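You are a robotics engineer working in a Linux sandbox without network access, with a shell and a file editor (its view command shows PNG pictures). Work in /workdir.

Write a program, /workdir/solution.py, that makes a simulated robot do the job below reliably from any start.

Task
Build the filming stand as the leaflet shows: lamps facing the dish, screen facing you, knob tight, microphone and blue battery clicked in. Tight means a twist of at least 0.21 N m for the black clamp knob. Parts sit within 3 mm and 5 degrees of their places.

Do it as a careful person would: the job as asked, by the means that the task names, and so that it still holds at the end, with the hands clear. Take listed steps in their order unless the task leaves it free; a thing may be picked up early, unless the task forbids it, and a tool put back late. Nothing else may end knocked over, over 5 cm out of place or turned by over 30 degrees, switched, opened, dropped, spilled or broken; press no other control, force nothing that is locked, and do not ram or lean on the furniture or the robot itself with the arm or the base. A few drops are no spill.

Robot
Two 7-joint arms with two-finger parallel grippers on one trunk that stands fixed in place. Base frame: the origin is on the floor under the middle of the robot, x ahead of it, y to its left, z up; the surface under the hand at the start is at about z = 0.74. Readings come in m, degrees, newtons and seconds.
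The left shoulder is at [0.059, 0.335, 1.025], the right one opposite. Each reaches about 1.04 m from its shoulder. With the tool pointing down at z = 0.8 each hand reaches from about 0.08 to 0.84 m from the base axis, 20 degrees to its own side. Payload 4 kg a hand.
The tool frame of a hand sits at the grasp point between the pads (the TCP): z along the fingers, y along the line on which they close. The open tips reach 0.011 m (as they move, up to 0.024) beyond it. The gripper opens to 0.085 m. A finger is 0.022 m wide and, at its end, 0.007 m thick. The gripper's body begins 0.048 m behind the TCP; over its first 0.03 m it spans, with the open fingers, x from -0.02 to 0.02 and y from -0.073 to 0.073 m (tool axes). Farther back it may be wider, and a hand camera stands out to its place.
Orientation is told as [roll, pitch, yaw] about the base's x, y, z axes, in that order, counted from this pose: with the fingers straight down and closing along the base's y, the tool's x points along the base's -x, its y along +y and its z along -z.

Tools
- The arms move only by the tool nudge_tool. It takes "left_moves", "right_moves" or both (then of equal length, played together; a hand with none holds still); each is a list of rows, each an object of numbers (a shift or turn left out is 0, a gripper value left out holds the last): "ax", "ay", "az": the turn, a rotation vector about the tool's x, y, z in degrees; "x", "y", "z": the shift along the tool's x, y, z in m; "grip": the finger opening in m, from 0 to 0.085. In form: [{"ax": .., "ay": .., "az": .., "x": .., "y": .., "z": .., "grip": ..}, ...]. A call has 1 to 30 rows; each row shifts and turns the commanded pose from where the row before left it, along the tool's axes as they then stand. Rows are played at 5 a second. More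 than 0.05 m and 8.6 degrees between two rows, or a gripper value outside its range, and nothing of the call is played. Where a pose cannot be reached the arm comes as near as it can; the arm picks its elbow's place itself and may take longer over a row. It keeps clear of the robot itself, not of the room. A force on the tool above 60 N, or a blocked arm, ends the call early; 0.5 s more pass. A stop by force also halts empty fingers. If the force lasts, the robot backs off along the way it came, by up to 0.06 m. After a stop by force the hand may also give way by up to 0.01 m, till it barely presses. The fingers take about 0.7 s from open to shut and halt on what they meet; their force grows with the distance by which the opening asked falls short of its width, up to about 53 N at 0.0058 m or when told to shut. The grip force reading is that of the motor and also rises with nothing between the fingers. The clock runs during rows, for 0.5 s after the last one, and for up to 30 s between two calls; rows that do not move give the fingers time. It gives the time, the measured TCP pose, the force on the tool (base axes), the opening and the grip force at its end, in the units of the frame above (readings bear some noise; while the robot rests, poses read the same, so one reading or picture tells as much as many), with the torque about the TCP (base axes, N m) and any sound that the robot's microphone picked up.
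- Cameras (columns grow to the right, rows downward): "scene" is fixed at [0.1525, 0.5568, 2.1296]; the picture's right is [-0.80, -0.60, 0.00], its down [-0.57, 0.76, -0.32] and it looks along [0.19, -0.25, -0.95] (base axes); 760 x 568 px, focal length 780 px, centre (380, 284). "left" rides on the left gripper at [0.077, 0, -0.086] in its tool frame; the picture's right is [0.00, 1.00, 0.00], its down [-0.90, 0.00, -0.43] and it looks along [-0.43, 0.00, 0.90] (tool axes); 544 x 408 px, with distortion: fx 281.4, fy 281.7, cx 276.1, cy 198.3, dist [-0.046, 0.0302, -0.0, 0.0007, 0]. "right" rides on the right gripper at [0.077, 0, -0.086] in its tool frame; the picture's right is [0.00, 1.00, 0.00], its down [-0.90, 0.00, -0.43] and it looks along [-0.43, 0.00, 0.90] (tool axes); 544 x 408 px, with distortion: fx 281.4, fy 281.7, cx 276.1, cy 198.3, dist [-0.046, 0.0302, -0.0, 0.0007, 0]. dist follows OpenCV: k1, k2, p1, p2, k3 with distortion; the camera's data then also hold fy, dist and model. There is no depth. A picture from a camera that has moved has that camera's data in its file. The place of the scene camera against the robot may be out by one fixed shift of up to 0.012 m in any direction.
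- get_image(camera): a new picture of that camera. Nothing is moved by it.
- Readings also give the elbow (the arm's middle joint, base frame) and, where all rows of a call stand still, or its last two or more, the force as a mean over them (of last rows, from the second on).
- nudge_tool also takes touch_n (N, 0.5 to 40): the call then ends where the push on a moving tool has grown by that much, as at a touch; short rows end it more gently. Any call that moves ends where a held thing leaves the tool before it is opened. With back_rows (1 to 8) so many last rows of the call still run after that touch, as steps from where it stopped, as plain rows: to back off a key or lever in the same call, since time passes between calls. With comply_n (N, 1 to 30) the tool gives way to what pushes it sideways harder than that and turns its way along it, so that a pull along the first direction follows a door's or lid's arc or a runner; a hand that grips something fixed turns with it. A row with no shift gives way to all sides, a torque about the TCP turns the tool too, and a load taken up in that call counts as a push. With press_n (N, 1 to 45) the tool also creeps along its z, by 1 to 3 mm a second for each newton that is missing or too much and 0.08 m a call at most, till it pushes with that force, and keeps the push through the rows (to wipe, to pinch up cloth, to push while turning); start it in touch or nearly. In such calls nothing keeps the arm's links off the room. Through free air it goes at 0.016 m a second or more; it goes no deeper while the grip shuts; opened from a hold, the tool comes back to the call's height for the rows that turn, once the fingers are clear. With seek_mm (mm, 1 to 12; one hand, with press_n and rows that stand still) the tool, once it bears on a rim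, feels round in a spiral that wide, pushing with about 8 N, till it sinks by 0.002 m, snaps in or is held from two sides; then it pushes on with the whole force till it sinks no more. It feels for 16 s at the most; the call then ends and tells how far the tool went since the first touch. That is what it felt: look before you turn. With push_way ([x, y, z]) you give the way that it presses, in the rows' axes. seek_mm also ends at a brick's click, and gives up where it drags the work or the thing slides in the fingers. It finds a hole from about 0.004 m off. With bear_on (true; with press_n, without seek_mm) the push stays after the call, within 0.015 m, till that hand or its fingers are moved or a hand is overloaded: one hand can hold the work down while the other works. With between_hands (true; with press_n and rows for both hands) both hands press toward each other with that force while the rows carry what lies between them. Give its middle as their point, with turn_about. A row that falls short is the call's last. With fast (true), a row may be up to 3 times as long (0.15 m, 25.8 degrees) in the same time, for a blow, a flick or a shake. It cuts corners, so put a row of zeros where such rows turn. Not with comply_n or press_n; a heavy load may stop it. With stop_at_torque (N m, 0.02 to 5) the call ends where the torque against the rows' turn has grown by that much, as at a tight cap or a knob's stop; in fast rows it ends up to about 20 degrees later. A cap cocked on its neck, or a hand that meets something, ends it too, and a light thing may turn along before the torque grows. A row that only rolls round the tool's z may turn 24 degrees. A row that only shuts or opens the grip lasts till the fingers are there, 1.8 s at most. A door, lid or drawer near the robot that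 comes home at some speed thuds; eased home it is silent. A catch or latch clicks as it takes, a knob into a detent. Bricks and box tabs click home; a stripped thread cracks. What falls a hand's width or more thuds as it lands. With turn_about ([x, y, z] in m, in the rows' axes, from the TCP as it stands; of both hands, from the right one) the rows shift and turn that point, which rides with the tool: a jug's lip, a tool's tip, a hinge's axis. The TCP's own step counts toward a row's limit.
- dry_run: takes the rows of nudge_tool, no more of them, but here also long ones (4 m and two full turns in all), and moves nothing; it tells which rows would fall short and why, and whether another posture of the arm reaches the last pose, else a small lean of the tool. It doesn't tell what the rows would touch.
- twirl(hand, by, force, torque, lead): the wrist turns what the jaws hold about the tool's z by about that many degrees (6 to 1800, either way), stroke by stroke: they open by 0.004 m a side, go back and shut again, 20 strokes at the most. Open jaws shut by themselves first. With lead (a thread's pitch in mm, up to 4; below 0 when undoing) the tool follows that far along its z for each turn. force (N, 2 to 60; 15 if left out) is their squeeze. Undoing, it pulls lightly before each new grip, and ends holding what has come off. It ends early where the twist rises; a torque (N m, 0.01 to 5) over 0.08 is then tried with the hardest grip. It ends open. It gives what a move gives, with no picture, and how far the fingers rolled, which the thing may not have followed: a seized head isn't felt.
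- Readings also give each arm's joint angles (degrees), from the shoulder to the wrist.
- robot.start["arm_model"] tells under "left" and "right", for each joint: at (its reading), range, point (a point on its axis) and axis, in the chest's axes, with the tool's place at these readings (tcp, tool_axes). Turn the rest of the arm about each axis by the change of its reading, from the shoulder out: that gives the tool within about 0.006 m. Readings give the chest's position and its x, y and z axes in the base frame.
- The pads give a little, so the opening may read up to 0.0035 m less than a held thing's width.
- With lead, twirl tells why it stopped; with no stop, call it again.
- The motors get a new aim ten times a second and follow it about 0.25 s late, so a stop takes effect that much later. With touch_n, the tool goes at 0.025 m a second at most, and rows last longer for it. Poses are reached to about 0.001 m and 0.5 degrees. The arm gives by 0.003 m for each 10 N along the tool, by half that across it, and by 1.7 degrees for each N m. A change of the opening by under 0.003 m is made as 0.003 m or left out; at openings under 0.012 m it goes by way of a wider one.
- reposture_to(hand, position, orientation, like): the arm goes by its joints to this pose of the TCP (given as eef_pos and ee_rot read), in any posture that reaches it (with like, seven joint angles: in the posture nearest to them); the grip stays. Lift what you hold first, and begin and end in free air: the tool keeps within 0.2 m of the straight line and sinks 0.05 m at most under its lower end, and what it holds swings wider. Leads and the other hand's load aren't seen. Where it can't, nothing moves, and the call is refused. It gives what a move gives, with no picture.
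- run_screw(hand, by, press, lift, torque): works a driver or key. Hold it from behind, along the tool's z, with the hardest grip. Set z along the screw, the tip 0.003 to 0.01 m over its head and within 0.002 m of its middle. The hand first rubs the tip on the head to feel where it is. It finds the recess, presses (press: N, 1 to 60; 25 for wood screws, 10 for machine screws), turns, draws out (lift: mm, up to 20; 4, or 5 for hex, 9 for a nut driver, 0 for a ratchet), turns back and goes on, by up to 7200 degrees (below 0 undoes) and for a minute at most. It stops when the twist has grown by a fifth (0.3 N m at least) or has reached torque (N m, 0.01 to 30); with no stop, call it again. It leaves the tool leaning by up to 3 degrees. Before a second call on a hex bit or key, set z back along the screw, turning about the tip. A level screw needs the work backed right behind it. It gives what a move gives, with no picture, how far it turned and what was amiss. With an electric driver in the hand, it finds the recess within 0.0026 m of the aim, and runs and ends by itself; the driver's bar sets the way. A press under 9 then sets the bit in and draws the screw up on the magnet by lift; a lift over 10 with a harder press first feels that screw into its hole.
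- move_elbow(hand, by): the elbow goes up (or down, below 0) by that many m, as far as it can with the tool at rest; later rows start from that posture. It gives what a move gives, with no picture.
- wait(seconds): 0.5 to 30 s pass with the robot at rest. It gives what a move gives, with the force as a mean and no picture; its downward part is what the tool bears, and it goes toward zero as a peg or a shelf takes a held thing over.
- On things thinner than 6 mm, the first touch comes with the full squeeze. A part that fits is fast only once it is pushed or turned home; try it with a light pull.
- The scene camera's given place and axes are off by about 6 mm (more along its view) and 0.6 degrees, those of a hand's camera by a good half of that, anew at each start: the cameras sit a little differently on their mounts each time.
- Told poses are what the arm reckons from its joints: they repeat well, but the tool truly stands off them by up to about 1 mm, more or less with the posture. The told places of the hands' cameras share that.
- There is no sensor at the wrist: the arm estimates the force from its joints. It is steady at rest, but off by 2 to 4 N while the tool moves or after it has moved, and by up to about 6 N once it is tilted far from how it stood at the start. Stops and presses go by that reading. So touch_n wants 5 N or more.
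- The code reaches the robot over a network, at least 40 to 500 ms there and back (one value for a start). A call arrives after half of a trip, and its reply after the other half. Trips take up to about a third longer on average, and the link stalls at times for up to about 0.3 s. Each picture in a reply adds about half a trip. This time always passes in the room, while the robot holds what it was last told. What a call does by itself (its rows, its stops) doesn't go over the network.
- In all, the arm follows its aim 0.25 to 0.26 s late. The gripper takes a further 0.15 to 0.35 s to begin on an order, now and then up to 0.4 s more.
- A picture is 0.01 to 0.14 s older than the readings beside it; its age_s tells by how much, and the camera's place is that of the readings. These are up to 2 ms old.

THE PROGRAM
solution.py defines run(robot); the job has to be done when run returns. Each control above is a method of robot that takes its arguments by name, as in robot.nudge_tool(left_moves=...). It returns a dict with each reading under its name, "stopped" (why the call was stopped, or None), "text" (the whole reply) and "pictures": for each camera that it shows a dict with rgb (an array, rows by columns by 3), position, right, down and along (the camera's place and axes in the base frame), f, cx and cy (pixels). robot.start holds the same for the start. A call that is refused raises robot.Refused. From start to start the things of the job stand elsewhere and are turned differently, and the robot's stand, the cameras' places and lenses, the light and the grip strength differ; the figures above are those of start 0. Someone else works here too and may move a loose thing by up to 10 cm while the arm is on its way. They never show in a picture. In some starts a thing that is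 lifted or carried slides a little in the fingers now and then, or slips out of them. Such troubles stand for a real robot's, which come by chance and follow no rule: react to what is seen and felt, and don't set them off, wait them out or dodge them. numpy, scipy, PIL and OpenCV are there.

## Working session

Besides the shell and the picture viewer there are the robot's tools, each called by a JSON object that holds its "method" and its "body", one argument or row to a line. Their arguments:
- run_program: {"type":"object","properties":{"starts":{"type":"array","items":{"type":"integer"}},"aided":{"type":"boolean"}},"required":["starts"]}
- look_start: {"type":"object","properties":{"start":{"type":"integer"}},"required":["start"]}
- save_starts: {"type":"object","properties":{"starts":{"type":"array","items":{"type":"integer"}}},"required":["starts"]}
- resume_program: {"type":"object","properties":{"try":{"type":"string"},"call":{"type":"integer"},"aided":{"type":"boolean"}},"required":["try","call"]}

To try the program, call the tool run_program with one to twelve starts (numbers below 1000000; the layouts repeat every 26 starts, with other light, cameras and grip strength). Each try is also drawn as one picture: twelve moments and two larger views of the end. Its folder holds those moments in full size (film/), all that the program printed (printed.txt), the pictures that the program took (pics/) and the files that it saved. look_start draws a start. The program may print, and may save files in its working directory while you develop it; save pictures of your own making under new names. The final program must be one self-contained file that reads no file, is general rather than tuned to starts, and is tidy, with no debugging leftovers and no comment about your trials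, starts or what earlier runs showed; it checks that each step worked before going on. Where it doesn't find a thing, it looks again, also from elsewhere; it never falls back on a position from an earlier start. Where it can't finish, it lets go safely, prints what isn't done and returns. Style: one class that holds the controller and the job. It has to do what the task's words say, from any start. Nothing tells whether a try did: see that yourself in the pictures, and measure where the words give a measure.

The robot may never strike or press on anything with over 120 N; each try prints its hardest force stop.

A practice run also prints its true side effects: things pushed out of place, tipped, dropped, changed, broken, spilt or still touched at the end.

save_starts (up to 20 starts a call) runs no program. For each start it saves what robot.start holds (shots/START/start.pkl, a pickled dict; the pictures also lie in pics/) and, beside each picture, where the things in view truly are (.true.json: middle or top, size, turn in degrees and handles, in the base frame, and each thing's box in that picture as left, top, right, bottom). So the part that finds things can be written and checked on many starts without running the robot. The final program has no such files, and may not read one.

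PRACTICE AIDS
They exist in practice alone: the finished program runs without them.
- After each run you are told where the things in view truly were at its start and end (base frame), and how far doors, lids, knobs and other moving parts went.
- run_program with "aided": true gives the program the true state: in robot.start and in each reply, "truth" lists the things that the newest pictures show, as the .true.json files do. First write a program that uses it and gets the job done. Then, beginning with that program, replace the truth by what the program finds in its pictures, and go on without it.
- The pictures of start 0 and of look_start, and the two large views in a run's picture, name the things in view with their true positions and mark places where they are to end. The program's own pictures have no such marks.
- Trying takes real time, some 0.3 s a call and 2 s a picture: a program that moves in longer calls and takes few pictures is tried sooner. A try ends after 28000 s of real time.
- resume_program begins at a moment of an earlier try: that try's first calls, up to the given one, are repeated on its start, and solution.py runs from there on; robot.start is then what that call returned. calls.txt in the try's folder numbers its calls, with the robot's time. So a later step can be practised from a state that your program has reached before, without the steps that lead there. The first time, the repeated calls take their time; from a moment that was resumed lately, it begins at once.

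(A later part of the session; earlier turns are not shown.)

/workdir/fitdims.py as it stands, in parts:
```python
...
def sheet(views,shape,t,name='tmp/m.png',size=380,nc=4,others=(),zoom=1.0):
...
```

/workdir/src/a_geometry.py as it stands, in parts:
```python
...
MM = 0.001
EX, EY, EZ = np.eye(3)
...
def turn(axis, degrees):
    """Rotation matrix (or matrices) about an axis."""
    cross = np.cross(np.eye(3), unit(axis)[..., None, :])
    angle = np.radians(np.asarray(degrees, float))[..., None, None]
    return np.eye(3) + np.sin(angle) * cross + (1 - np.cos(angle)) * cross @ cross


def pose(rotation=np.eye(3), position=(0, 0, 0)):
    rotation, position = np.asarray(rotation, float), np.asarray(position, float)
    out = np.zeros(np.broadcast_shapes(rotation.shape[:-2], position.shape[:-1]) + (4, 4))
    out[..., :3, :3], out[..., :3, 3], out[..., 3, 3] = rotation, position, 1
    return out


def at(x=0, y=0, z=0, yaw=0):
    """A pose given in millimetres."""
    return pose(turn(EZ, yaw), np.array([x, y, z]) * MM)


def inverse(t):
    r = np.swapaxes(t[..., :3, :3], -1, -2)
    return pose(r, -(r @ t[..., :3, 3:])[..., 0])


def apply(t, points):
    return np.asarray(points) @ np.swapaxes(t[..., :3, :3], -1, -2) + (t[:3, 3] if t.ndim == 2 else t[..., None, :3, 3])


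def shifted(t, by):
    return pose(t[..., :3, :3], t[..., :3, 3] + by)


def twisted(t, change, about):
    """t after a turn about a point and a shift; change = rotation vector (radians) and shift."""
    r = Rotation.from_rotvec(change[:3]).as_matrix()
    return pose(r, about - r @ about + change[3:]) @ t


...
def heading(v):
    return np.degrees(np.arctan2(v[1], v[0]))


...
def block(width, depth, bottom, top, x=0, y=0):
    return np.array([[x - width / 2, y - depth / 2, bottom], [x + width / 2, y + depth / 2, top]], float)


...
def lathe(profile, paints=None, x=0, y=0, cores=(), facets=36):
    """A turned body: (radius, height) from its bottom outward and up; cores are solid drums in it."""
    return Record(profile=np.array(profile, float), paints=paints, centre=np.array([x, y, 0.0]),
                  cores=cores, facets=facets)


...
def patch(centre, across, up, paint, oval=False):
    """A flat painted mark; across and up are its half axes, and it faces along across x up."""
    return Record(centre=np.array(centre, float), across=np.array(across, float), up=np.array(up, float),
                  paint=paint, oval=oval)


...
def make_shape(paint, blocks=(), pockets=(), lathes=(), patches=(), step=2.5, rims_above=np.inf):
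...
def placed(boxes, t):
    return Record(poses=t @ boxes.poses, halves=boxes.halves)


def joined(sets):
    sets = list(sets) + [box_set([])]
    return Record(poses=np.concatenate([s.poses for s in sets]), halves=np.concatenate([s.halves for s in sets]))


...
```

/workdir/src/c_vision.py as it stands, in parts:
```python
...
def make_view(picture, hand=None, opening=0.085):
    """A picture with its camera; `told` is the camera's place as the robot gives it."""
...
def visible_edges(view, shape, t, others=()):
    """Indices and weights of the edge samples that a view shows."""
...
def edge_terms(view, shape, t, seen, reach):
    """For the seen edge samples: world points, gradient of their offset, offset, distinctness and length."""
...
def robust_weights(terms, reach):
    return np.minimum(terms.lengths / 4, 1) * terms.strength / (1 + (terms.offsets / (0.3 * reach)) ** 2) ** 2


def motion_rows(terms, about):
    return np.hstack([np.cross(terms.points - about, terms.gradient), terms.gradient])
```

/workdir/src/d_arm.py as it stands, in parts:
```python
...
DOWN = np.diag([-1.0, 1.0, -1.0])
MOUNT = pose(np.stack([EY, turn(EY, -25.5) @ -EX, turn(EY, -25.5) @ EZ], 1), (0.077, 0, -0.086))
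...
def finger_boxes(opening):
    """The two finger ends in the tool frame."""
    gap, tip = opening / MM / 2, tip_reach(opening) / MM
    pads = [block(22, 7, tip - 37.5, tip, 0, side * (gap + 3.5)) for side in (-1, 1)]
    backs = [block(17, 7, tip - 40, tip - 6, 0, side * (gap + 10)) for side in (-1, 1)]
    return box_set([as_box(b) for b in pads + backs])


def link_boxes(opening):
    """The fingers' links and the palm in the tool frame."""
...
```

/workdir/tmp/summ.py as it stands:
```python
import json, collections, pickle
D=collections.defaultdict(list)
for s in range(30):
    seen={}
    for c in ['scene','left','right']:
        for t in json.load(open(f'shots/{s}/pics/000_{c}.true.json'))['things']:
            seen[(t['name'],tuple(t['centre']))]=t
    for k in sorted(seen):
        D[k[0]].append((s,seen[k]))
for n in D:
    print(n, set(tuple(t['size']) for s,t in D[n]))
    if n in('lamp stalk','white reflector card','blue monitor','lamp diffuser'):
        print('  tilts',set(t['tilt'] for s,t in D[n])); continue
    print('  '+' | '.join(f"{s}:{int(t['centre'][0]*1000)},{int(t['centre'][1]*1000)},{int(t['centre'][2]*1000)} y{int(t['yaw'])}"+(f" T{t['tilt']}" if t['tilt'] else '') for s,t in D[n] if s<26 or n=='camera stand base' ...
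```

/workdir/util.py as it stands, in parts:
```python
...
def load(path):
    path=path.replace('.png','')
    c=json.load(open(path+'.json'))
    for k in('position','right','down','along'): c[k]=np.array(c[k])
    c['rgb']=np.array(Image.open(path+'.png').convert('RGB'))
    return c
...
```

```bash
cd /workdir; cat > src/b_parts.py <<'E'


# ---------------------------------------------------------------------------------------------
# The kit.  Each shape stands on its origin as it does in the finished stand, its front toward -y.
# ---------------------------------------------------------------------------------------------

def board(paint, width, depth, top, sockets, lathes=()):
    """A plate with sockets given as (x, y, inner width, inner depth, wall, height)."""
    walls = [block(w + 2 * wall, d + 2 * wall, top, height, x, y) for x, y, w, d, wall, height in sockets]
    holes = [block(w, d, top, height + 1, x, y) for x, y, w, d, _, height in sockets]
    return make_shape(paint, [block(width, depth, 0, top)] + walls, holes, lathes, step=4, rims_above=top + 1)


def brick(paint, width, depth, height, patches=()):
    return make_shape(paint, [block(width, depth, 0, height)], patches=patches, step=2 if height < 50 else 3)


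SHAPES = {
    'base': board('slate', 244, 200, 13.8, [
        (0, 70, 20.5, 20.5, 4.85, 65), (0, 26, 111.2, 5, 3.8, 29), (-78, 72, 61.2, 9.9, 3.8, 35),
        (78, 72, 57.1, 20.9, 3.8, 35), (-100, -30, 15, 15, 4.75, 40), (100, -30, 15, 15, 4.75, 40)],
        [lathe([(26, 15), (26, 19), (22.45, 19), (22.45, 15)], y=-30)]),
    'grey tray': board('grey', 317.7, 317.7, 10, [
        (-105, 115, 22, 22, 4.8, 35), (-20, 115, 16.2, 16.2, 4.8, 30), (40, 115, 16.2, 16.2, 4.8, 30),
        (115, 115, 58, 22.2, 4.8, 22), (-75, 35, 112, 6, 4.8, 21), (80, 35, 62.2, 11.4, 4.8, 25)]),
    'beige tray': board('beige', 317.7, 317.7, 10, [
        (-100, 110, 50, 6, 4.8, 25), (-10, 110, 50, 6, 4.8, 25), (90, 110, 8, 8, 4.8, 25), (-100, 30, 32, 14, 4.8, 20),
        (-10, 30, 32, 14, 4.8, 20), (90, 30, 26, 12, 4.8, 20), (90, -40, 27, 27, 4.8, 20)]),
    'card': brick('white', 110, 4, 80),
    'dish': make_shape('green', lathes=[lathe([(0, 0), (21, 0), (28, 5), (31, 12), (33, 26), (30, 26), (28, 13), (20, 5), (0, 4)],
                                              cores=[(22, 0, 5), (30, 5, 12), (33, 12, 26)])], step=3),
    'monitor': brick('navy', 60, 9, 115, [patch((0, -4.5, 68.6), (18, 0, 0), (0, 0, 18), 'lime', True),
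                                          patch((0, -4.5, 20), (5.3, 0, 0), (0, 0, 5.3), 'red', True)]),
    'power bank': brick('white', 56, 20, 85),
    'stalk': brick('steel', 14, 14, 90),
    'head': make_shape('graphite', [block(56, 36, 0, 50)],
                       [block(49.1, 5.1, 4.5, 51, 0, -12.65), block(41, 8, 7, 51, 0, -15), block(31.1, 13, 28, 51, 0, 5),
                        block(14.8, 14.8, -1, 20, 0, 3)], patches=[patch((0, -10.1, 28), (22, 0, 0), (0, 0, 20), 'cream')], step=2),
    'diffuser': brick('white', 48, 4, 62),
    'yellow battery': brick('yellow', 30, 12, 40),
    'column': make_shape('steel', [block(20, 20, 0, 170)], lathes=[lathe([(4, 170), (4, 186), (0, 186)], cores=[(4, 170, 186)])], step=3),
    'boom': make_shape('red', [block(34, 77, 0, 32, 0, 54.5), block(21.7, 58.7, 16.5, 31.3, 0, -13.35), block(66, 49.6, 0, 31, 0, -67.5)],
                       [block(57.7, 41.8, 13.2, 33, 0, -67.5), block(29.4, 29.4, -1, 33, 0, -67.5), block(9.8, 9.8, -1, 33, 0, 32.5),
                        block(20.6, 20.6, -1, 26, 0, 32.5), block(6.9, 6.9, 16, 33, 0, 80.3)]),
    'knob': make_shape('black', lathes=[lathe([(0, 0), (9, 0), (9, 6), (15.3, 6), (15.3, 20), (4.25, 20), (4.25, 17)],
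                                              cores=[(9, 0, 6), (15.3, 6, 20)])], step=2),
    'microphone': make_shape('black', lathes=[lathe(
        [(0, 0), (1.8, 0), (3, 2.8), (3, 14), (8.9, 14), (8.9, 40), (9, 56), (6.9, 59), (0, 60)],
        ['steel'] * 3 + ['black'] * 2 + ['steel'] * 3, cores=[(3, 0, 14), (9, 14, 59)])], step=2),
    'camera': make_shape('black', [block(56, 40, 12, 47)], [block(24.8, 11, 25, 48)], [lathe([(0, 0), (12, 0), (12, 12)], cores=[(12, 0, 12)])],
                         [patch((s * 20, s * 12, 47.3), (3.4, 0, 0), (0, 3.4, 0), 'red', True) for s in (-1, 1)], step=2),
    'windshield': make_shape('orange', lathes=[lathe([(9.5, 12), (9.5, 0), (16, 0), (16, 27), (13.9, 31.3), (9.6, 36), (0, 36)],
                                                     cores=[(16, 0, 30), (13, 30, 36)])], step=2),
    'blue battery': brick('blue', 24, 10, 34),
}
E
cat > exp_head.py <<'E'
import time, pickle, os
np.set_printoptions(precision=2,suppress=True,linewidth=150)
def tp(p,r): return pose(Rotation.from_euler('xyz',r,degrees=True).as_matrix()@DOWN,p)
def show(t): return f"{np.round(t[:3,3]*1000,1)} {np.round(Rotation.from_matrix(t[:3,:3]).as_euler('xyz',degrees=True),1)}"
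def diff(a,b):
    d=inverse(a)@b; return f"{np.round(d[:3,3]*1000,1)} {np.round(np.degrees(Rotation.from_matrix(d[:3,:3]).as_rotvec()),1)}"
def fit(shape,t,views,others=(),sd=(0.02,0.02,0.1,0.01,0.01,0.001),axes=np.eye(3),reaches=(10,8,6,4,3,2,2)):
    A=np.kron(np.eye(2),axes);P=A@np.diag(1/np.array(sd)**2)@A.T;x0=np.zeros(6);about=apply(t,shape.middle)
    for reach in reaches:
        H=P.copy();g=-P@x0;res=[]
        for v in views:
            seen=visible_edges(v,shape,t,others)
            if len(seen[0])<3: continue
            e=edge_terms(v,shape,t,seen,reach);w=robust_weights(e,reach)*1.2;J=motion_rows(e,about)
            H+=J.T@(J*w[:,None]);g+=J.T@(w*e.offsets);res.append(e.offsets)
        x=np.linalg.solve(H,g);t=twisted(t,x,about);about=about+x[3:];x0+=x
    return t
class X:
    def __init__(s,robot,corr):
        s.r=robot;s.last=robot.start;s.corr=corr;s.log=[];s.mount={}
    def tool(s,h): return tp(s.last[h+'_eef_pos'],s.last[h+'_ee_rot'])
    def call(s,name,h,tag='',**kw):
        t=time.time();c=s.last['clock'];s.last=getattr(s.r,name)(**kw);L=s.last
        if tag or L['stopped']: print(f"  {tag}: z={L[h+'_eef_pos'][2]*1000:.1f} F={L[h+'_wrist_force']} T={L[h+'_wrist_torque']} w={L[h+'_width']*1000:.1f} g={L[h+'_grasp_force']} dt={L['clock']-c:.1f}/{time.time()-t:.1f} stop={L['stopped']}", '|'.join(l for l in L['text'].split('\n') if not l.startswith(('left_','right_','chest','clock','stopped'))))
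        return L
    def rows(s,T,W,step=0.045,grip=None):
        rows=[]
        for G in W:
            d=G[:3,3]-T[:3,3];rv=Rotation.from_matrix(T[:3,:3].T@G[:3,:3]).as_rotvec()
            n=int(max(1,np.ceil(np.linalg.norm(d)/step),np.ceil(np.degrees(np.linalg.norm(rv))/8.4)));R=T[:3,:3]
            for i in range(n):
                rows.append(dict(zip(('x','y','z','ax','ay','az'),map(float,np.r_[R.T@d/n,np.degrees(rv/n)]))));R=R@Rotation.from_rotvec(rv/n).as_matrix()
                if grip is not None: rows[-1]['grip']=grip
            T=G
        return rows
    def go(s,h,*W,tag='',step=0.045,grip=None,**kw):
        rows=s.rows(s.tool(h),W,step,grip)
        for i in range(0,len(rows),30): s.call('nudge_tool',h,tag,**{h+'_moves':rows[i:i+30]},**kw)
    def by(s,h,d,**kw): s.go(h,shifted(s.tool(h),np.array(d)*MM),**kw)
    def grip(s,h,w,tag='grip'): s.call('nudge_tool',h,tag,**{h+'_moves':[dict(grip=w)]})
    def wait(s,h,tag='wait'): s.call('wait',h,tag,seconds=0.5)
    def look(s,h,name=''):
        p=s.r.get_image(camera=h)['pictures'][h];v=make_view(p,h);v.camera=v.told@s.corr[h]
        v.tool=v.told@inverse(pose(MOUNT[:3,:3],np.array({'left':(77.3,-1.45,-85.6),'right':(76.3,.85,-85.65)}[h])*MM))
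        v.tool[:3,:3]=s.tool(h)[:3,:3]
        w=s.last[h+'_width'];v.blinds=placed(joined([finger_boxes(w),link_boxes(w)]),v.tool)
        o='left' if h=='right' else 'right'
        s.log.append(dict(name=name,hand=h,pic=p,pos=s.last[h+'_eef_pos'],rot=s.last[h+'_ee_rot'],width=w,opos=s.last[o+'_eef_pos'],orot=s.last[o+'_ee_rot']));pickle.dump(s.log,open('log.pkl','wb'))
        return v
    def take(s,h,shape,t,g,opening,up=60,squeeze=0.0,sd=(0.02,0.02,0.1,0.01,0.01,0.0005)):
        """g: tool in part"""
        G=t@g;s.go(h,shifted(s.tool(h),(0,0,max(0,1.0-s.tool(h)[2,3]))),shifted(G,(0,0,max(0.05,1.0-G[2,3]))),shifted(G,(0,0,0.05)),grip=opening);s.wait(h,'')
        v=s.look(h,'before');t2=fit(shape,t,[v],sd=sd);print(' seen',diff(t,t2));G=t2@g
        s.go(h,G);s.go(h,G);s.grip(h,squeeze);s.wait(h,'held')
        hold=inverse(s.tool(h))@t2;s.by(h,(0,0,up),tag='lift');s.wait(h,'lifted')
        return hold
    def hover(s,h,shape,hold,goal,above,host=None,n=2,off=(0,0,0)):
        H=shifted(goal,np.array([0,0,above])*MM);G=H@inverse(hold);zz=max(s.tool(h)[2,3],G[2,3]+0.09)
        s.go(h,shifted(s.tool(h),(0,0,zz-s.tool(h)[2,3])),shifted(G,(0,0,zz-G[2,3])),shifted(G,(0,0,0.008)));s.wait(h,'')
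        for k in range(n):
            v=s.look(h,'hover');t=v.tool@hold
            if host is not None and k==0:
                t0=fit(host[0],host[1],[v],[(shape,t)],sd=(0.002,0.002,0.01,0.002,0.002,0.0005),reaches=(4,3,2,2));print(' host',diff(host[1],t0));H=t0@inverse(host[1])@H
            t2=fit(shape,t,[v],sd=(0.01,0.01,0.01,0.001,0.001,0.001),axes=v.tool[:3,:3],reaches=(5,4,3,2,2));print(' in hand',diff(t,t2),'to goal',diff(H,t2))
            hold=inverse(v.tool)@t2
            s.go(h,shifted(H,goal[:3,:3]@np.array(off)*MM)@inverse(t2)@s.tool(h));s.wait(h,'')
        return hold
    def seek(s,h,press=12,mm=4,**kw):
        s.call('nudge_tool',h,'seek',**{h+'_moves':[{}]},press_n=press,seek_mm=mm,**kw)
    def leave(s,h,w,up=70):
        s.grip(h,w,'');s.go(h,s.tool(h)@at(z=-up))
def top(z,yaw=0,x=0,y=0,pitch=0): return at(x,y,z,yaw)@pose(turn(EY,pitch)@DOWN)
E
cat > mkexp.py <<'E'
import sys,pickle,glob
import numpy as np
src=''.join(open(f).read() for f in ['src/a_geometry.py','src/b_parts.py','src/c_vision.py','src/d_arm.py','exp_head.py'])
c={h:pickle.load(open(f'data/corr_{h}8.pkl','rb')).tolist() for h in('left','right')}
open('solution.py','w').write(src+f'\nCORR={{k:np.array(v) for k,v in {c}.items()}}\n'+open(sys.argv[1]).read())
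E
cat > tmp/e1.py <<'E'
def run(robot):
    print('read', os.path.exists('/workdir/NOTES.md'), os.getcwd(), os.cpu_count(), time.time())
    x=X(robot,CORR);h='left';S=SHAPES
    B=at(567.8,-20.5,740,-95.4)
    print('== base')
    hold=x.take(h,S['base'],B,top(62,180,0,70),0.06,up=25)
    B=at(500,-20.5,740,-90)
    x.go(h,shifted(B,(0,0,0.025))@inverse(hold),tag='carry');x.look(h,'basecarry')
    x.by(h,(0,0,-30),tag='down',touch_n=8,step=0.004);x.wait(h);x.leave(h,0.06,100)
    V=[]
    for yaw,xx in((180,0),(90,60)):
        x.go(h,B@top(190,yaw,-xx,70-xx));x.wait(h,'');V.append(x.look(h,'base'))
    B2=fit(S['base'],B,V);print('base',diff(B,B2));B=B2
    print('== card')
    hold=x.take(h,S['card'],at(610,365,750,-91),top(80,180),0.03)
    x.hover(h,S['card'],hold,B@at(0,26,15,0),17,(S['base'],B))
    x.by(h,(0,0,-20),tag='down',touch_n=6,step=0.003);x.wait(h);x.seek(h);x.look(h,'in');x.leave(h,0.03)
    print('== monitor')
    hold=x.take(h,S['monitor'],at(608,210,750,-91),top(112,180),0.03)
    x.hover(h,S['monitor'],hold,B@at(-78,72,15,0),23,(S['base'],B),off=(1.5,1.5,0))
    x.by(h,(0,0,-26),tag='down',touch_n=6,step=0.003);x.wait(h);x.seek(h);x.look(h,'in');x.leave(h,0.03)
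    print('== stalk')
    hold=x.take(h,S['stalk'],at(688,249,750,-91),top(87,180),0.035)
    x.hover(h,S['stalk'],hold,B@at(100,-30,15,0),28,(S['base'],B),off=(1.5,1.5,0))
    x.by(h,(0,0,-31),tag='down',touch_n=6,step=0.003);x.wait(h);x.seek(h);x.look(h,'in');x.leave(h,0.035)
    print('== column')
    hold=x.take(h,S['column'],at(690,394,750,-91),top(165,180,pitch=0),0.045)
    x.hover(h,S['column'],hold,B@at(0,70,15,0),53,(S['base'],B))
    x.by(h,(0,0,-56),tag='down',touch_n=6,step=0.004);x.wait(h);x.seek(h);x.look(h,'in');x.leave(h,0.045)
    print('base',B.tolist(),time.time())
E
python mkexp.py tmp/e1.py; time python -c "
import solution as s
print({k:(len(v.points),len(v.skin)) for k,v in s.SHAPES.items()})
print(s.show(s.at(567.8,-20.5,740,-95.4)@s.top(62,180,0,70)))"
```

```text
{'base': (1724, 3706), 'grey tray': (1724, 6363), 'beige tray': (1556, 6322), 'card': (260, 948), 'dish': (756, 668), 'monitor': (292, 790), 'power bank': (216, 704), 'stalk': (160, 258), 'head': (891, 1386), 'diffuser': (152, 358), 'yellow battery': (164, 444), 'column': (500, 663), 'boom': (1115, 1891), 'knob': (540, 361), 'microphone': (1476, 337), 'camera': (656, 1373), 'windshield': (864, 565), 'blue battery': (136, 290)}
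[637.5 -27.1 802. ] [-180.     0.   -95.4]
real	0m0.659s
user	0m0.610s
sys	0m0.075s
```

{"method": "run_program", "body": {
  "starts": [8]
}}

```text
start 8: the program ran to its end; ended at 191 s after 113 calls; force stops 0; side effects: none; picture: runs/008_start8/film.png
truly, at the start (base frame, m): camera stand base middle [0.567, -0.02, 0.772], turned -95.0 degrees; small tasting dish middle [0.424, 0.214, 0.763], turned 165.0 degrees; white reflector card middle [0.61, 0.365, 0.79], turned -91.0 degrees; blue monitor middle [0.608, 0.21, 0.807], turned -91.0 degrees; white power bank middle [0.751, 0.259, 0.782], turned 94.0 degrees; square column middle [0.69, 0.394, 0.843], turned -91.0 degrees; red boom middle [0.514, 0.323, 0.766], turned 179.0 degrees; small black camera middle [0.528, -0.333, 0.773], turned -75.0 degrees; orange windshield middle [0.641, -0.403, 0.768], turned -107.0 degrees; lamp stalk middle [0.689, 0.309, 0.795], turned -91.0 degrees; grey lamp head middle [0.562, -0.205, 0.775], turned 176.0 degrees; yellow lamp battery middle [0.417, -0.155, 0.76], turned 71.0 degrees; lamp diffuser middle [0.693, -0.23, 0.781], turned -90.0 degrees; lamp stalk middle [0.688, 0.249, 0.795], turned -91.0 degrees; grey lamp head middle [0.615, -0.528, 0.758], turned -13.0 degrees; yellow lamp battery middle [0.72, -0.533, 0.746], turned 170.0 degrees
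truly, at the end (base frame, m): camera stand base middle [0.491, -0.013, 0.772], turned -91.0 degrees; small tasting dish middle [0.424, 0.214, 0.763], turned 165.0 degrees; white reflector card middle [0.539, -0.017, 0.793], turned -91.0 degrees; blue monitor middle [0.578, 0.059, 0.812], turned -91.0 degrees; white power bank middle [0.751, 0.259, 0.782], turned 94.0 degrees; square column middle [0.567, -0.019, 0.898], turned -91.0 degrees; red boom middle [0.514, 0.323, 0.766], turned 179.0 degrees; small black camera middle [0.528, -0.333, 0.773], turned -75.0 degrees; orange windshield middle [0.641, -0.403, 0.768], turned -107.0 degrees; lamp stalk middle [0.689, 0.309, 0.795], turned -91.0 degrees; grey lamp head middle [0.562, -0.205, 0.775], turned 176.0 degrees; yellow lamp battery middle [0.417, -0.155, 0.76], turned 71.0 degrees; lamp diffuser middle [0.693, -0.23, 0.781], turned -90.0 degrees; lamp stalk middle [0.518, -0.121, 0.774], turned -95.0 degrees; grey lamp head middle [0.615, -0.528, 0.758], turned -13.0 degrees; yellow lamp battery middle [0.72, -0.533, 0.746], turned 170.0 degrees
-0.   0.1]
  down: z=867.3 F=[0.3, 0.3, 0.3] T=[0.05, 0.07, 0.05] w=14.1 g=41.5 dt=1.5/1.7 stop=stopped in row 4 (left hand): the force on the tool changed by as much as was asked; the commanded pose now lies on the row's line, as far along as the tool got left joints allow a turn about the tool's z of: [160.0, -240.0]|stops so far: 1
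  wait: z=867.3 F=[0.3, 0.1, 0.2] T=[0.07, 0.01, 0.04] w=14.1 g=42.0 dt=1.1/1.3 stop=None stops so far: 1
  seek: z=867.2 F=[0.3, 1.1, 8.6] T=[-0.02, -0.14, -0.04] w=14.1 g=41.4 dt=17.2/23.1 stop=None left joints allow a turn about the tool's z of: [160.0, -240.0]|the left tool went since the first touch: [0.0001, -0.0004, -0.0001]|stops so far: 1
== column
 seen [-1.4  0.1 -0.1] [-0.   0.7  0.9]
  grip: z=914.5 F=[0.5, 1.1, -3.3] T=[-0.28, 0.0, 0.15] w=20.1 g=42.1 dt=1.8/1.7 stop=None left joints allow a turn about the tool's z of: [100.0, -290.0]|stops so far: 1
  held: z=914.5 F=[0.4, 1.2, -3.3] T=[-0.29, -0.01, 0.14] w=20.1 g=41.5 dt=1.1/1.6 stop=None stops so far: 1
  lift: z=974.2 F=[0.8, 1.0, -1.5] T=[-0.11, 0.02, 0.03] w=20.1 g=41.5 dt=1.0/1.3 stop=None left joints allow a turn about the tool's z of: [90.0, -290.0]|stops so far: 1
  lifted: z=974.3 F=[-0.3, 1.2, -0.8] T=[-0.15, -0.1, 0.04] w=20.1 g=42.0 dt=1.1/1.1 stop=None stops so far: 1
 host [-0.5 -0.2  0.2] [-0.   0.   0.1]
 in hand [ 0.9 -0.  -0.4] [ 0.  -0.5 -0. ] to goal [ 1.1 -0.7  7.5] [-0.1 -0.3 -0. ]
 in hand [ 0.1  0.2 -0.4] [ 0.1 -0.1  0. ] to goal [-0.6  0.8  0.2] [ 0.2 -0.1 -0. ]
  down: z=969.9 F=[0.4, 0.6, -0.6] T=[-0.08, 0.01, 0.07] w=20.1 g=42.0 dt=1.3/1.5 stop=stopped in row 3 (left hand): the force on the tool changed by as much as was asked; the commanded pose now lies on the row's line, as far along as the tool got left joints allow a turn about the tool's z of: [130.0, -240.0]|stops so far: 1
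  wait: z=969.9 F=[0.5, 0.6, -0.6] T=[-0.08, 0.03, 0.07] w=20.1 g=41.8 dt=1.1/1.4 stop=None stops so far: 1
  seek: z=969.7 F=[-2.4, -0.6, 8.8] T=[0.07, 0.1, -0.03] w=20.1 g=41.5 dt=17.2/25.7 stop=None left joints allow a turn about the tool's z of: [130.0, -240.0]|the left tool went since the first touch: [0.0003, 0.0004, -0.0001]|stops so far: 1
base [[-3.1851121719707674e-05, 0.9986795205962715, 0.05137328223023115, 0.49877814133824133], [-0.9995382834222646, 0.0015291580648664422, -0.03034603184742857, -0.01773419907315637], [-0.030384518406230174, -0.051350528889326855, 0.998218365000368, 0.7417132487163712], [0.0, 0.0, 0.0, 1.0]] 1798926280.0436356
```

```bash
cd /workdir; sed -e 's/left joints allow.*\]|//; s/stops so far: [0-9]*//; s/; the commanded pose now.*//' runs/008_start8/printed.txt | cut -c1-230 | head -62
```

```text
read True /workdir/runs/008_start8 2 1798926048.1660476
== base
 seen [0.  0.1 0.4] [ 0.2 -0.1  0. ]
  grip: z=802.8 F=[2.1, 0.9, 0.3] T=[-0.11, 0.6, -0.04] w=30.3 g=42.0 dt=1.9/1.8 stop=None left joints allow a turn about the tool's z of: [130.0, -260.0]
  held: z=802.7 F=[0.2, 1.2, 0.2] T=[-0.23, -0.47, 0.18] w=30.3 g=41.4 dt=1.1/1.3 stop=None 
  lift: z=803.7 F=[5.2, -1.4, -15.4] T=[-0.11, -0.31, 0.23] w=30.3 g=41.4 dt=0.8/1.3 stop=None left joints allow a turn about the tool's z of: [120.0, -250.0]
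  lifted: z=803.6 F=[5.0, -1.3, -15.1] T=[-0.11, -0.35, 0.27] w=30.3 g=41.7 dt=1.2/1.1 stop=None 
  carry: z=805.2 F=[-1.6, 0.9, -19.4] T=[-0.58, -1.71, 0.17] w=31.2 g=41.3 dt=2.4/2.7 stop=stopped in row 2 (left hand): the arm was blocked; the commanded pose is now the measured one 
  down: z=805.3 F=[-3.9, 1.2, -16.3] T=[-0.44, -1.65, 0.3] w=31.5 g=41.6 dt=1.3/1.4 stop=stopped in row 3 (left hand): the force on the tool changed by as much as was asked
  wait: z=805.4 F=[-1.0, 1.1, -15.8] T=[-0.41, -1.66, 0.2] w=31.5 g=42.4 dt=1.1/1.5 stop=None 
base [-2.8 -1.2  1.7] [-2.9  1.7  0. ]
== card
 seen [-0.3 -0.3 -0. ] [-0.1  0.3  0.6]
  grip: z=829.3 F=[0.5, 1.4, -0.7] T=[-0.12, 0.17, 0.06] w=3.9 g=37.0 dt=1.4/1.5 stop=None 
  held: z=829.4 F=[0.8, 1.4, -0.5] T=[-0.12, 0.21, 0.06] w=3.9 g=38.2 dt=1.1/1.9 stop=None 
  lift: z=889.0 F=[0.7, 1.3, -0.1] T=[-0.17, 0.12, -0.01] w=3.9 g=38.7 dt=1.0/1.5 stop=None 
  lifted: z=889.5 F=[1.2, 1.2, -0.8] T=[-0.16, 0.19, -0.01] w=3.9 g=37.9 dt=1.1/1.4 stop=None 
 host [-0.2 -0.2  0. ] [-0.   0.  -0.1]
 in hand [0.2 0.1 0. ] [-0.2 -0.2  0.1] to goal [-0.5  0.   6.5] [ 0.1 -0.2  0.2]
 in hand [ 0.3 -0.1  0.1] [-0.1 -0.1 -0. ] to goal [ 0.6 -0.6  0.7] [-0.4  0.   0.2]
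  down: z=835.5 F=[1.1, 0.9, -0.5] T=[0.01, 0.23, 0.04] w=3.9 g=37.2 dt=2.3/3.0 stop=stopped in row 7 (left hand): the force on the tool changed by as much as was asked
  wait: z=835.4 F=[1.2, 1.0, -0.5] T=[-0.03, 0.28, 0.04] w=3.9 g=37.4 dt=1.1/1.6 stop=None 
  seek: z=833.9 F=[-0.6, -0.3, 12.3] T=[-0.5, -0.19, 0.04] w=3.9 g=37.9 dt=17.2/26.4 stop=None 
== monitor
 seen [-1.3  0.2 -0. ] [-0.1  0.4  0.1]
  grip: z=862.9 F=[0.3, -0.4, 0.1] T=[0.05, -0.05, 0.06] w=8.7 g=41.8 dt=1.3/1.5 stop=None 
  held: z=862.9 F=[0.3, -0.5, 0.4] T=[0.08, -0.07, 0.04] w=8.7 g=42.5 dt=1.2/1.7 stop=None 
  lift: z=922.6 F=[1.7, 0.6, -1.3] T=[-0.01, 0.3, 0.02] w=8.7 g=41.4 dt=1.1/1.7 stop=None 
  lifted: z=922.6 F=[1.5, 0.7, -1.3] T=[-0.01, 0.28, 0.0] w=8.7 g=41.8 dt=1.1/1.0 stop=None 
 host [-0.3  0.   0.4] [-0.   0.   0.1]
 in hand [ 0.8  0.4 -0.8] [ 0.  -0.2 -0.1] to goal [1.2 0.5 6.9] [-0.1 -0.3  0.1]
 in hand [ 0.   0.1 -0.2] [ 0.  -0.1 -0.1] to goal [2.2 1.8 0.2] [-0.  -0.5  0.1]
  down: z=888.7 F=[1.0, 0.4, 1.7] T=[0.02, 0.27, 0.11] w=8.7 g=41.5 dt=1.3/1.5 stop=stopped in row 4 (left hand): the force on the tool changed by as much as was asked
  wait: z=888.7 F=[1.2, 0.6, 1.5] T=[-0.03, 0.25, 0.1] w=8.7 g=41.6 dt=1.1/1.4 stop=None 
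  seek: z=868.4 F=[1.1, 0.1, -2.0] T=[-0.02, 0.07, 0.11] w=8.7 g=42.0 dt=10.1/14.0 stop=stopped in row 1 (left hand): it sank and bears again, or is held from two sides; the commanded pose is now the measured one 
== stalk
 seen [-0.6  1.3 -0.1] [0.2 0.3 0.2]
  grip: z=837.0 F=[-1.1, 0.1, 0.5] T=[0.15, -0.19, -0.02] w=14.1 g=41.6 dt=1.4/1.4 stop=None 
  held: z=837.0 F=[-1.1, 0.4, 0.4] T=[0.13, -0.22, -0.03] w=14.1 g=41.7 dt=1.1/1.6 stop=None 
  lift: z=896.9 F=[0.5, -0.8, -1.6] T=[0.1, 0.05, 0.05] w=14.1 g=42.0 dt=1.0/1.3 stop=None 
  lifted: z=896.5 F=[-0.2, -0.6, -2.4] T=[0.08, -0.05, 0.09] w=14.1 g=41.5 dt=1.1/1.1 stop=None 
 host [ 0.7 -0.2 -0.2] [-0.  -0.  -0.1]
 in hand [-0.2 -0.3 -0.2] [-0.4  0.1  0. ] to goal [-0.9 -0.2  8.9] [-0.5 -0.3 -0. ]
 in hand [ 0.1 -0.2 -0.1] [-0.1 -0.1  0.1] to goal [ 2.2  1.1 -0. ] [-0.3 -0.   0.1]
  down: z=867.3 F=[0.3, 0.3, 0.3] T=[0.05, 0.07, 0.05] w=14.1 g=41.5 dt=1.5/1.7 stop=stopped in row 4 (left hand): the force on the tool changed by as much as was asked
  wait: z=867.3 F=[0.3, 0.1, 0.2] T=[0.07, 0.01, 0.04] w=14.1 g=42.0 dt=1.1/1.3 stop=None 
  seek: z=867.2 F=[0.3, 1.1, 8.6] T=[-0.02, -0.14, -0.04] w=14.1 g=41.4 dt=17.2/23.1 stop=None 
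== column
 seen [-1.4  0.1 -0.1] [-0.   0.7  0.9]
  grip: z=914.5 F=[0.5, 1.1, -3.3] T=[-0.28, 0.0, 0.15] w=20.1 g=42.1 dt=1.8/1.7 stop=None 
  held: z=914.5 F=[0.4, 1.2, -3.3] T=[-0.29, -0.01, 0.14] w=20.1 g=41.5 dt=1.1/1.6 stop=None 
  lift: z=974.2 F=[0.8, 1.0, -1.5] T=[-0.11, 0.02, 0.03] w=20.1 g=41.5 dt=1.0/1.3 stop=None 
  lifted: z=974.3 F=[-0.3, 1.2, -0.8] T=[-0.15, -0.1, 0.04] w=20.1 g=42.0 dt=1.1/1.1 stop=None 
 host [-0.5 -0.2  0.2] [-0.   0.   0.1]
 in hand [ 0.9 -0.  -0.4] [ 0.  -0.5 -0. ] to goal [ 1.1 -0.7  7.5] [-0.1 -0.3 -0. ]
 in hand [ 0.1  0.2 -0.4] [ 0.1 -0.1  0. ] to goal [-0.6  0.8  0.2] [ 0.2 -0.1 -0. ]
  down: z=969.9 F=[0.4, 0.6, -0.6] T=[-0.08, 0.01, 0.07] w=20.1 g=42.0 dt=1.3/1.5 stop=stopped in row 3 (left hand): the force on the tool changed by as much as was asked
  wait: z=969.9 F=[0.5, 0.6, -0.6] T=[-0.08, 0.03, 0.07] w=20.1 g=41.8 dt=1.1/1.4 stop=None 
  seek: z=969.7 F=[-2.4, -0.6, 8.8] T=[0.07, 0.1, -0.03] w=20.1 g=41.5 dt=17.2/25.7 stop=None 
base [[-3.1851121719707674e-05, 0.9986795205962715, 0.05137328223023115, 0.49877814133824133], [-0.9995382834222646, 0.0015291580648664422, -0.03034603184742857, -0.01773419907315637], [-0.030384518406230174, -0.051350528889326855
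```

View /workdir/runs/008_start8/film.png

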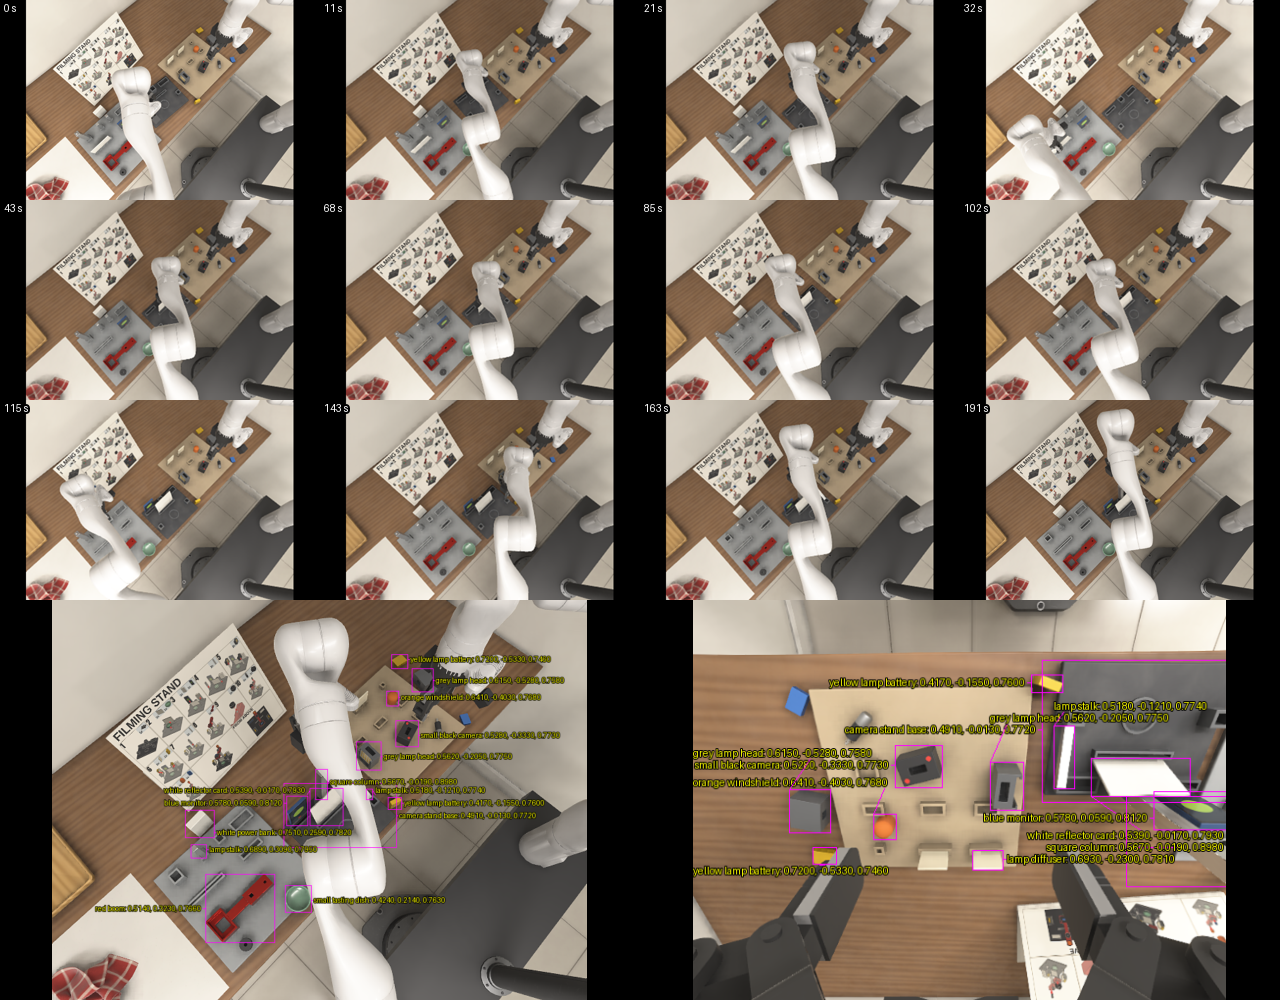

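```bash
cd /workdir; cat > tmp/v1.py <<'E'
from solution import *
import fitdims
L=pickle.load(open('runs/008_start8/log.pkl','rb'))
for e in L[:5]: print(e['name'],e['pos'],e['rot'])
V=[]
for e in L[:4]+[L[6],L[7]]:
    v=make_view(e['pic'],'left');v.camera=v.told@CORR['left'];V.append(v)
B=fit(SHAPES['base'],at(491,-13,740,-91),V[2:4],sd=(0.002,0.002,0.1,.01,.01,.001));print(show(B))
fitdims.sheet(V,SHAPES['base'],[at(567.8,-20.5,740,-95.4)]+[B]*5,size=480,nc=3,zoom=0.1)
E
python tmp/v1.py; python tmp/summ.py | head -2 | cut -c1-1200
```

```text
before [0.637, -0.0278, 0.8518] [-0.2, 0.0, 84.6]
basecarry [0.5629, -0.0165, 0.8052] [3.3, -1.1, 88.9]
base [0.5692, -0.0208, 0.929] [0.0, -0.2, 89.7]
base [0.5104, 0.0398, 0.9303] [-0.1, -0.2, 0.3]
before [0.6099, 0.3642, 0.8796] [0.1, 0.1, 88.8]
[491.8 -13.5 740. ] [  0.2  -0.  -90.8]
blue monitor {(0.06, 0.009, 0.115)}
  tilts {0}
```

View /workdir/tmp/m.png

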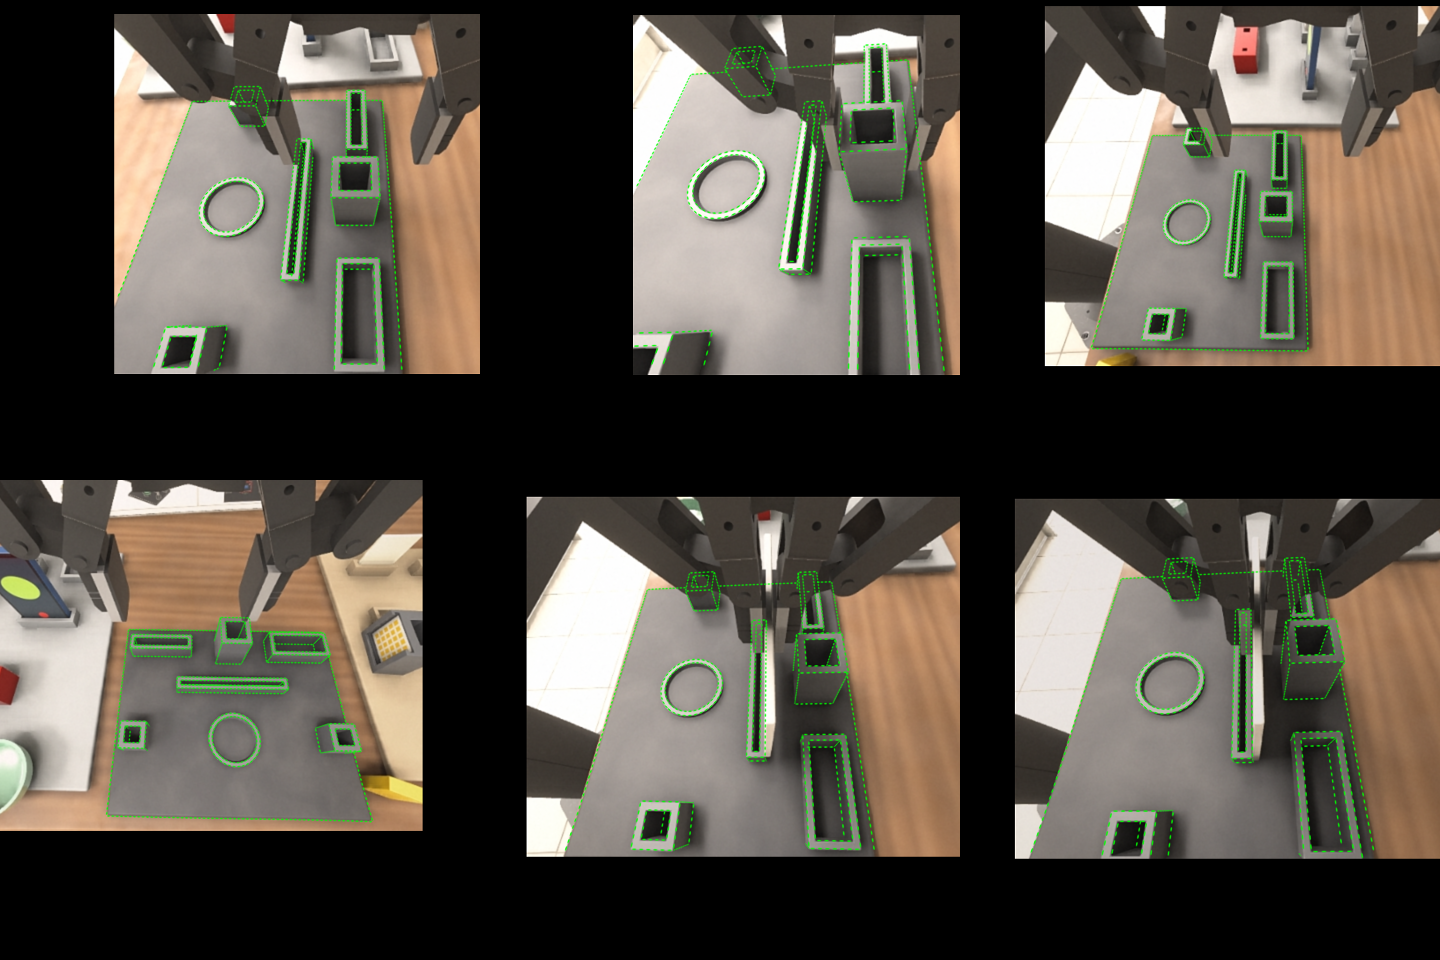

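```bash
cd /workdir; python - <<'E'
s=open('exp_head.py').read()
s=s.replace("""stop={L['stopped']}", '|'.join(l for l in L['text'].split('\\n') if not l.startswith(('left_','right_','chest','clock','stopped'))))""","""stop={(L['stopped'] or '')[15:].split(';')[0][-45:]}", '|'.join(l for l in L['text'].split('\\n') if not l.startswith(('left_','right_','chest','clock','stopped','stops so','left joints','right joints'))))""")
s=s.replace("sd=(0.02,0.02,0.1,0.01,0.01,0.001)","sd=(0.001,0.001,0.1,0.01,0.01,0.0005)").replace("sd=(0.02,0.02,0.1,0.01,0.01,0.0005)","sd=(0.002,0.002,0.1,0.01,0.01,0.0002)")
s=s.replace("""{tag}: z={L[h+'_eef_pos'][2]*1000:.1f}""","""{tag}: p={np.round(np.array(L[h+'_eef_pos'])*1000,1)} r={L[h+'_ee_rot']}""")
s=s.replace("s.grip(h,squeeze);s.wait(h,'held')","s.grip(h,squeeze,'');s.wait(h,'held')").replace("s.by(h,(0,0,up),tag='lift');s.wait(h,'lifted')","s.by(h,(0,0,up));s.wait(h,'')")
open('exp_head.py','w').write(s)
E
cat > tmp/e1.py <<'E'
def run(robot):
    x=X(robot,CORR);h='left';S=SHAPES
    B=at(567.8,-20.5,740,-95.4)
    print('== base',time.time())
    hold=x.take(h,S['base'],B,top(62,180,0,70),0.06,up=0)
    x.by(h,(-70,0,0),step=0.01,tag='drag');x.wait(h)
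    for k in range(5): x.by(h,(0,0,6),step=0.003);x.wait(h,'up')
    x.look(h,'basecarry')
    x.by(h,(0,0,-30),tag='down',step=0.004);x.wait(h);B=x.tool(h)@hold;x.leave(h,0.06,100)
    B=at(*B[:2,3]*1000,740,heading(B[:3,0]))
    V=[]
    for yaw,xx in((180,0),(90,60)):
        x.go(h,B@top(190,yaw,-xx,70-xx));x.wait(h,'');V.append(x.look(h,'base'))
    B2=fit(S['base'],B,V);print('base',diff(B,B2),show(B2));B=B2
    print('== card')
    hold=x.take(h,S['card'],at(610,365,750,-91),top(80,180),0.03)
    x.hover(h,S['card'],hold,B@at(0,26,15,0),17,(S['base'],B))
    x.by(h,(0,0,-20),tag='down',touch_n=6,step=0.003);x.seek(h);x.look(h,'in');x.leave(h,0.03)
    print('== monitor')
    hold=x.take(h,S['monitor'],at(608,210,750,-91),top(112,180),0.03)
    x.hover(h,S['monitor'],hold,B@at(-78,72,15,0),23,(S['base'],B),off=(1.2,1.2,0))
    x.by(h,(0,0,-26),tag='down',touch_n=6,step=0.003);x.seek(h);x.look(h,'in');x.leave(h,0.03)
    print('== stalk')
    hold=x.take(h,S['stalk'],at(688,249,750,-91),top(87,180),0.035)
    x.hover(h,S['stalk'],hold,B@at(100,-30,15,0),28,(S['base'],B),off=(1.2,1.2,0))
    x.by(h,(0,0,-31),tag='down',touch_n=6,step=0.003);x.seek(h);x.look(h,'in');x.leave(h,0.035)
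    print('== stalk')
    hold=x.take(h,S['stalk'],at(689,309,750,-91),top(87,180),0.035)
    x.hover(h,S['stalk'],hold,B@at(-100,-30,15,0),28,(S['base'],B))
    x.by(h,(0,0,-31),tag='down',touch_n=6,step=0.003);x.seek(h);x.look(h,'in');x.leave(h,0.035)
    print('== column')
    hold=x.take(h,S['column'],at(690,394,750,-91),top(165,180,pitch=0),0.045)
    x.hover(h,S['column'],hold,B@at(0,70,15,0),53,(S['base'],B))
    x.by(h,(0,0,-56),tag='down',touch_n=6,step=0.004);x.seek(h);x.look(h,'in');x.leave(h,0.045)
    print('base',show(B),time.time())
E
python mkexp.py tmp/e1.py; python tmp/summ.py | grep -A1 "stand base" | cut -c1-1200
```

```text
camera stand base {(0.244, 0.2, 0.065)}
  0:539,179,772 y-85 | 1:433,77,772 y7 | 2:534,136,772 y-92 | 3:668,80,772 y-90 | 4:472,0,772 y2 | 5:572,72,772 y-92 | 6:682,36,772 y-90 | 7:647,43,772 y-90 | 8:567,-20,772 y-95 | 9:699,78,772 y2 | 10:505,-7,772 y171 | 11:536,81,772 y-87 | 12:550,32,772 y-88 | 13:595,62,772 y172 | 14:592,133,772 y-173 | 15:499,91,772 y-174 | 16:477,117,772 y-4 | 17:589,43,772 y9 | 18:618,32,772 y-92 | 19:562,94,772 y179 | 20:580,133,772 y-89 | 21:512,24,772 y-92 | 22:474,74,772 y164 | 23:668,-20,772 y-90 | 24:584,131,772 y-95 | 25:618,80,772 y-90 | 26:539,179,772 y-85 | 27:433,77,772 y7 | 28:534,136,772 y-92 | 29:668,80,772 y-90
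```

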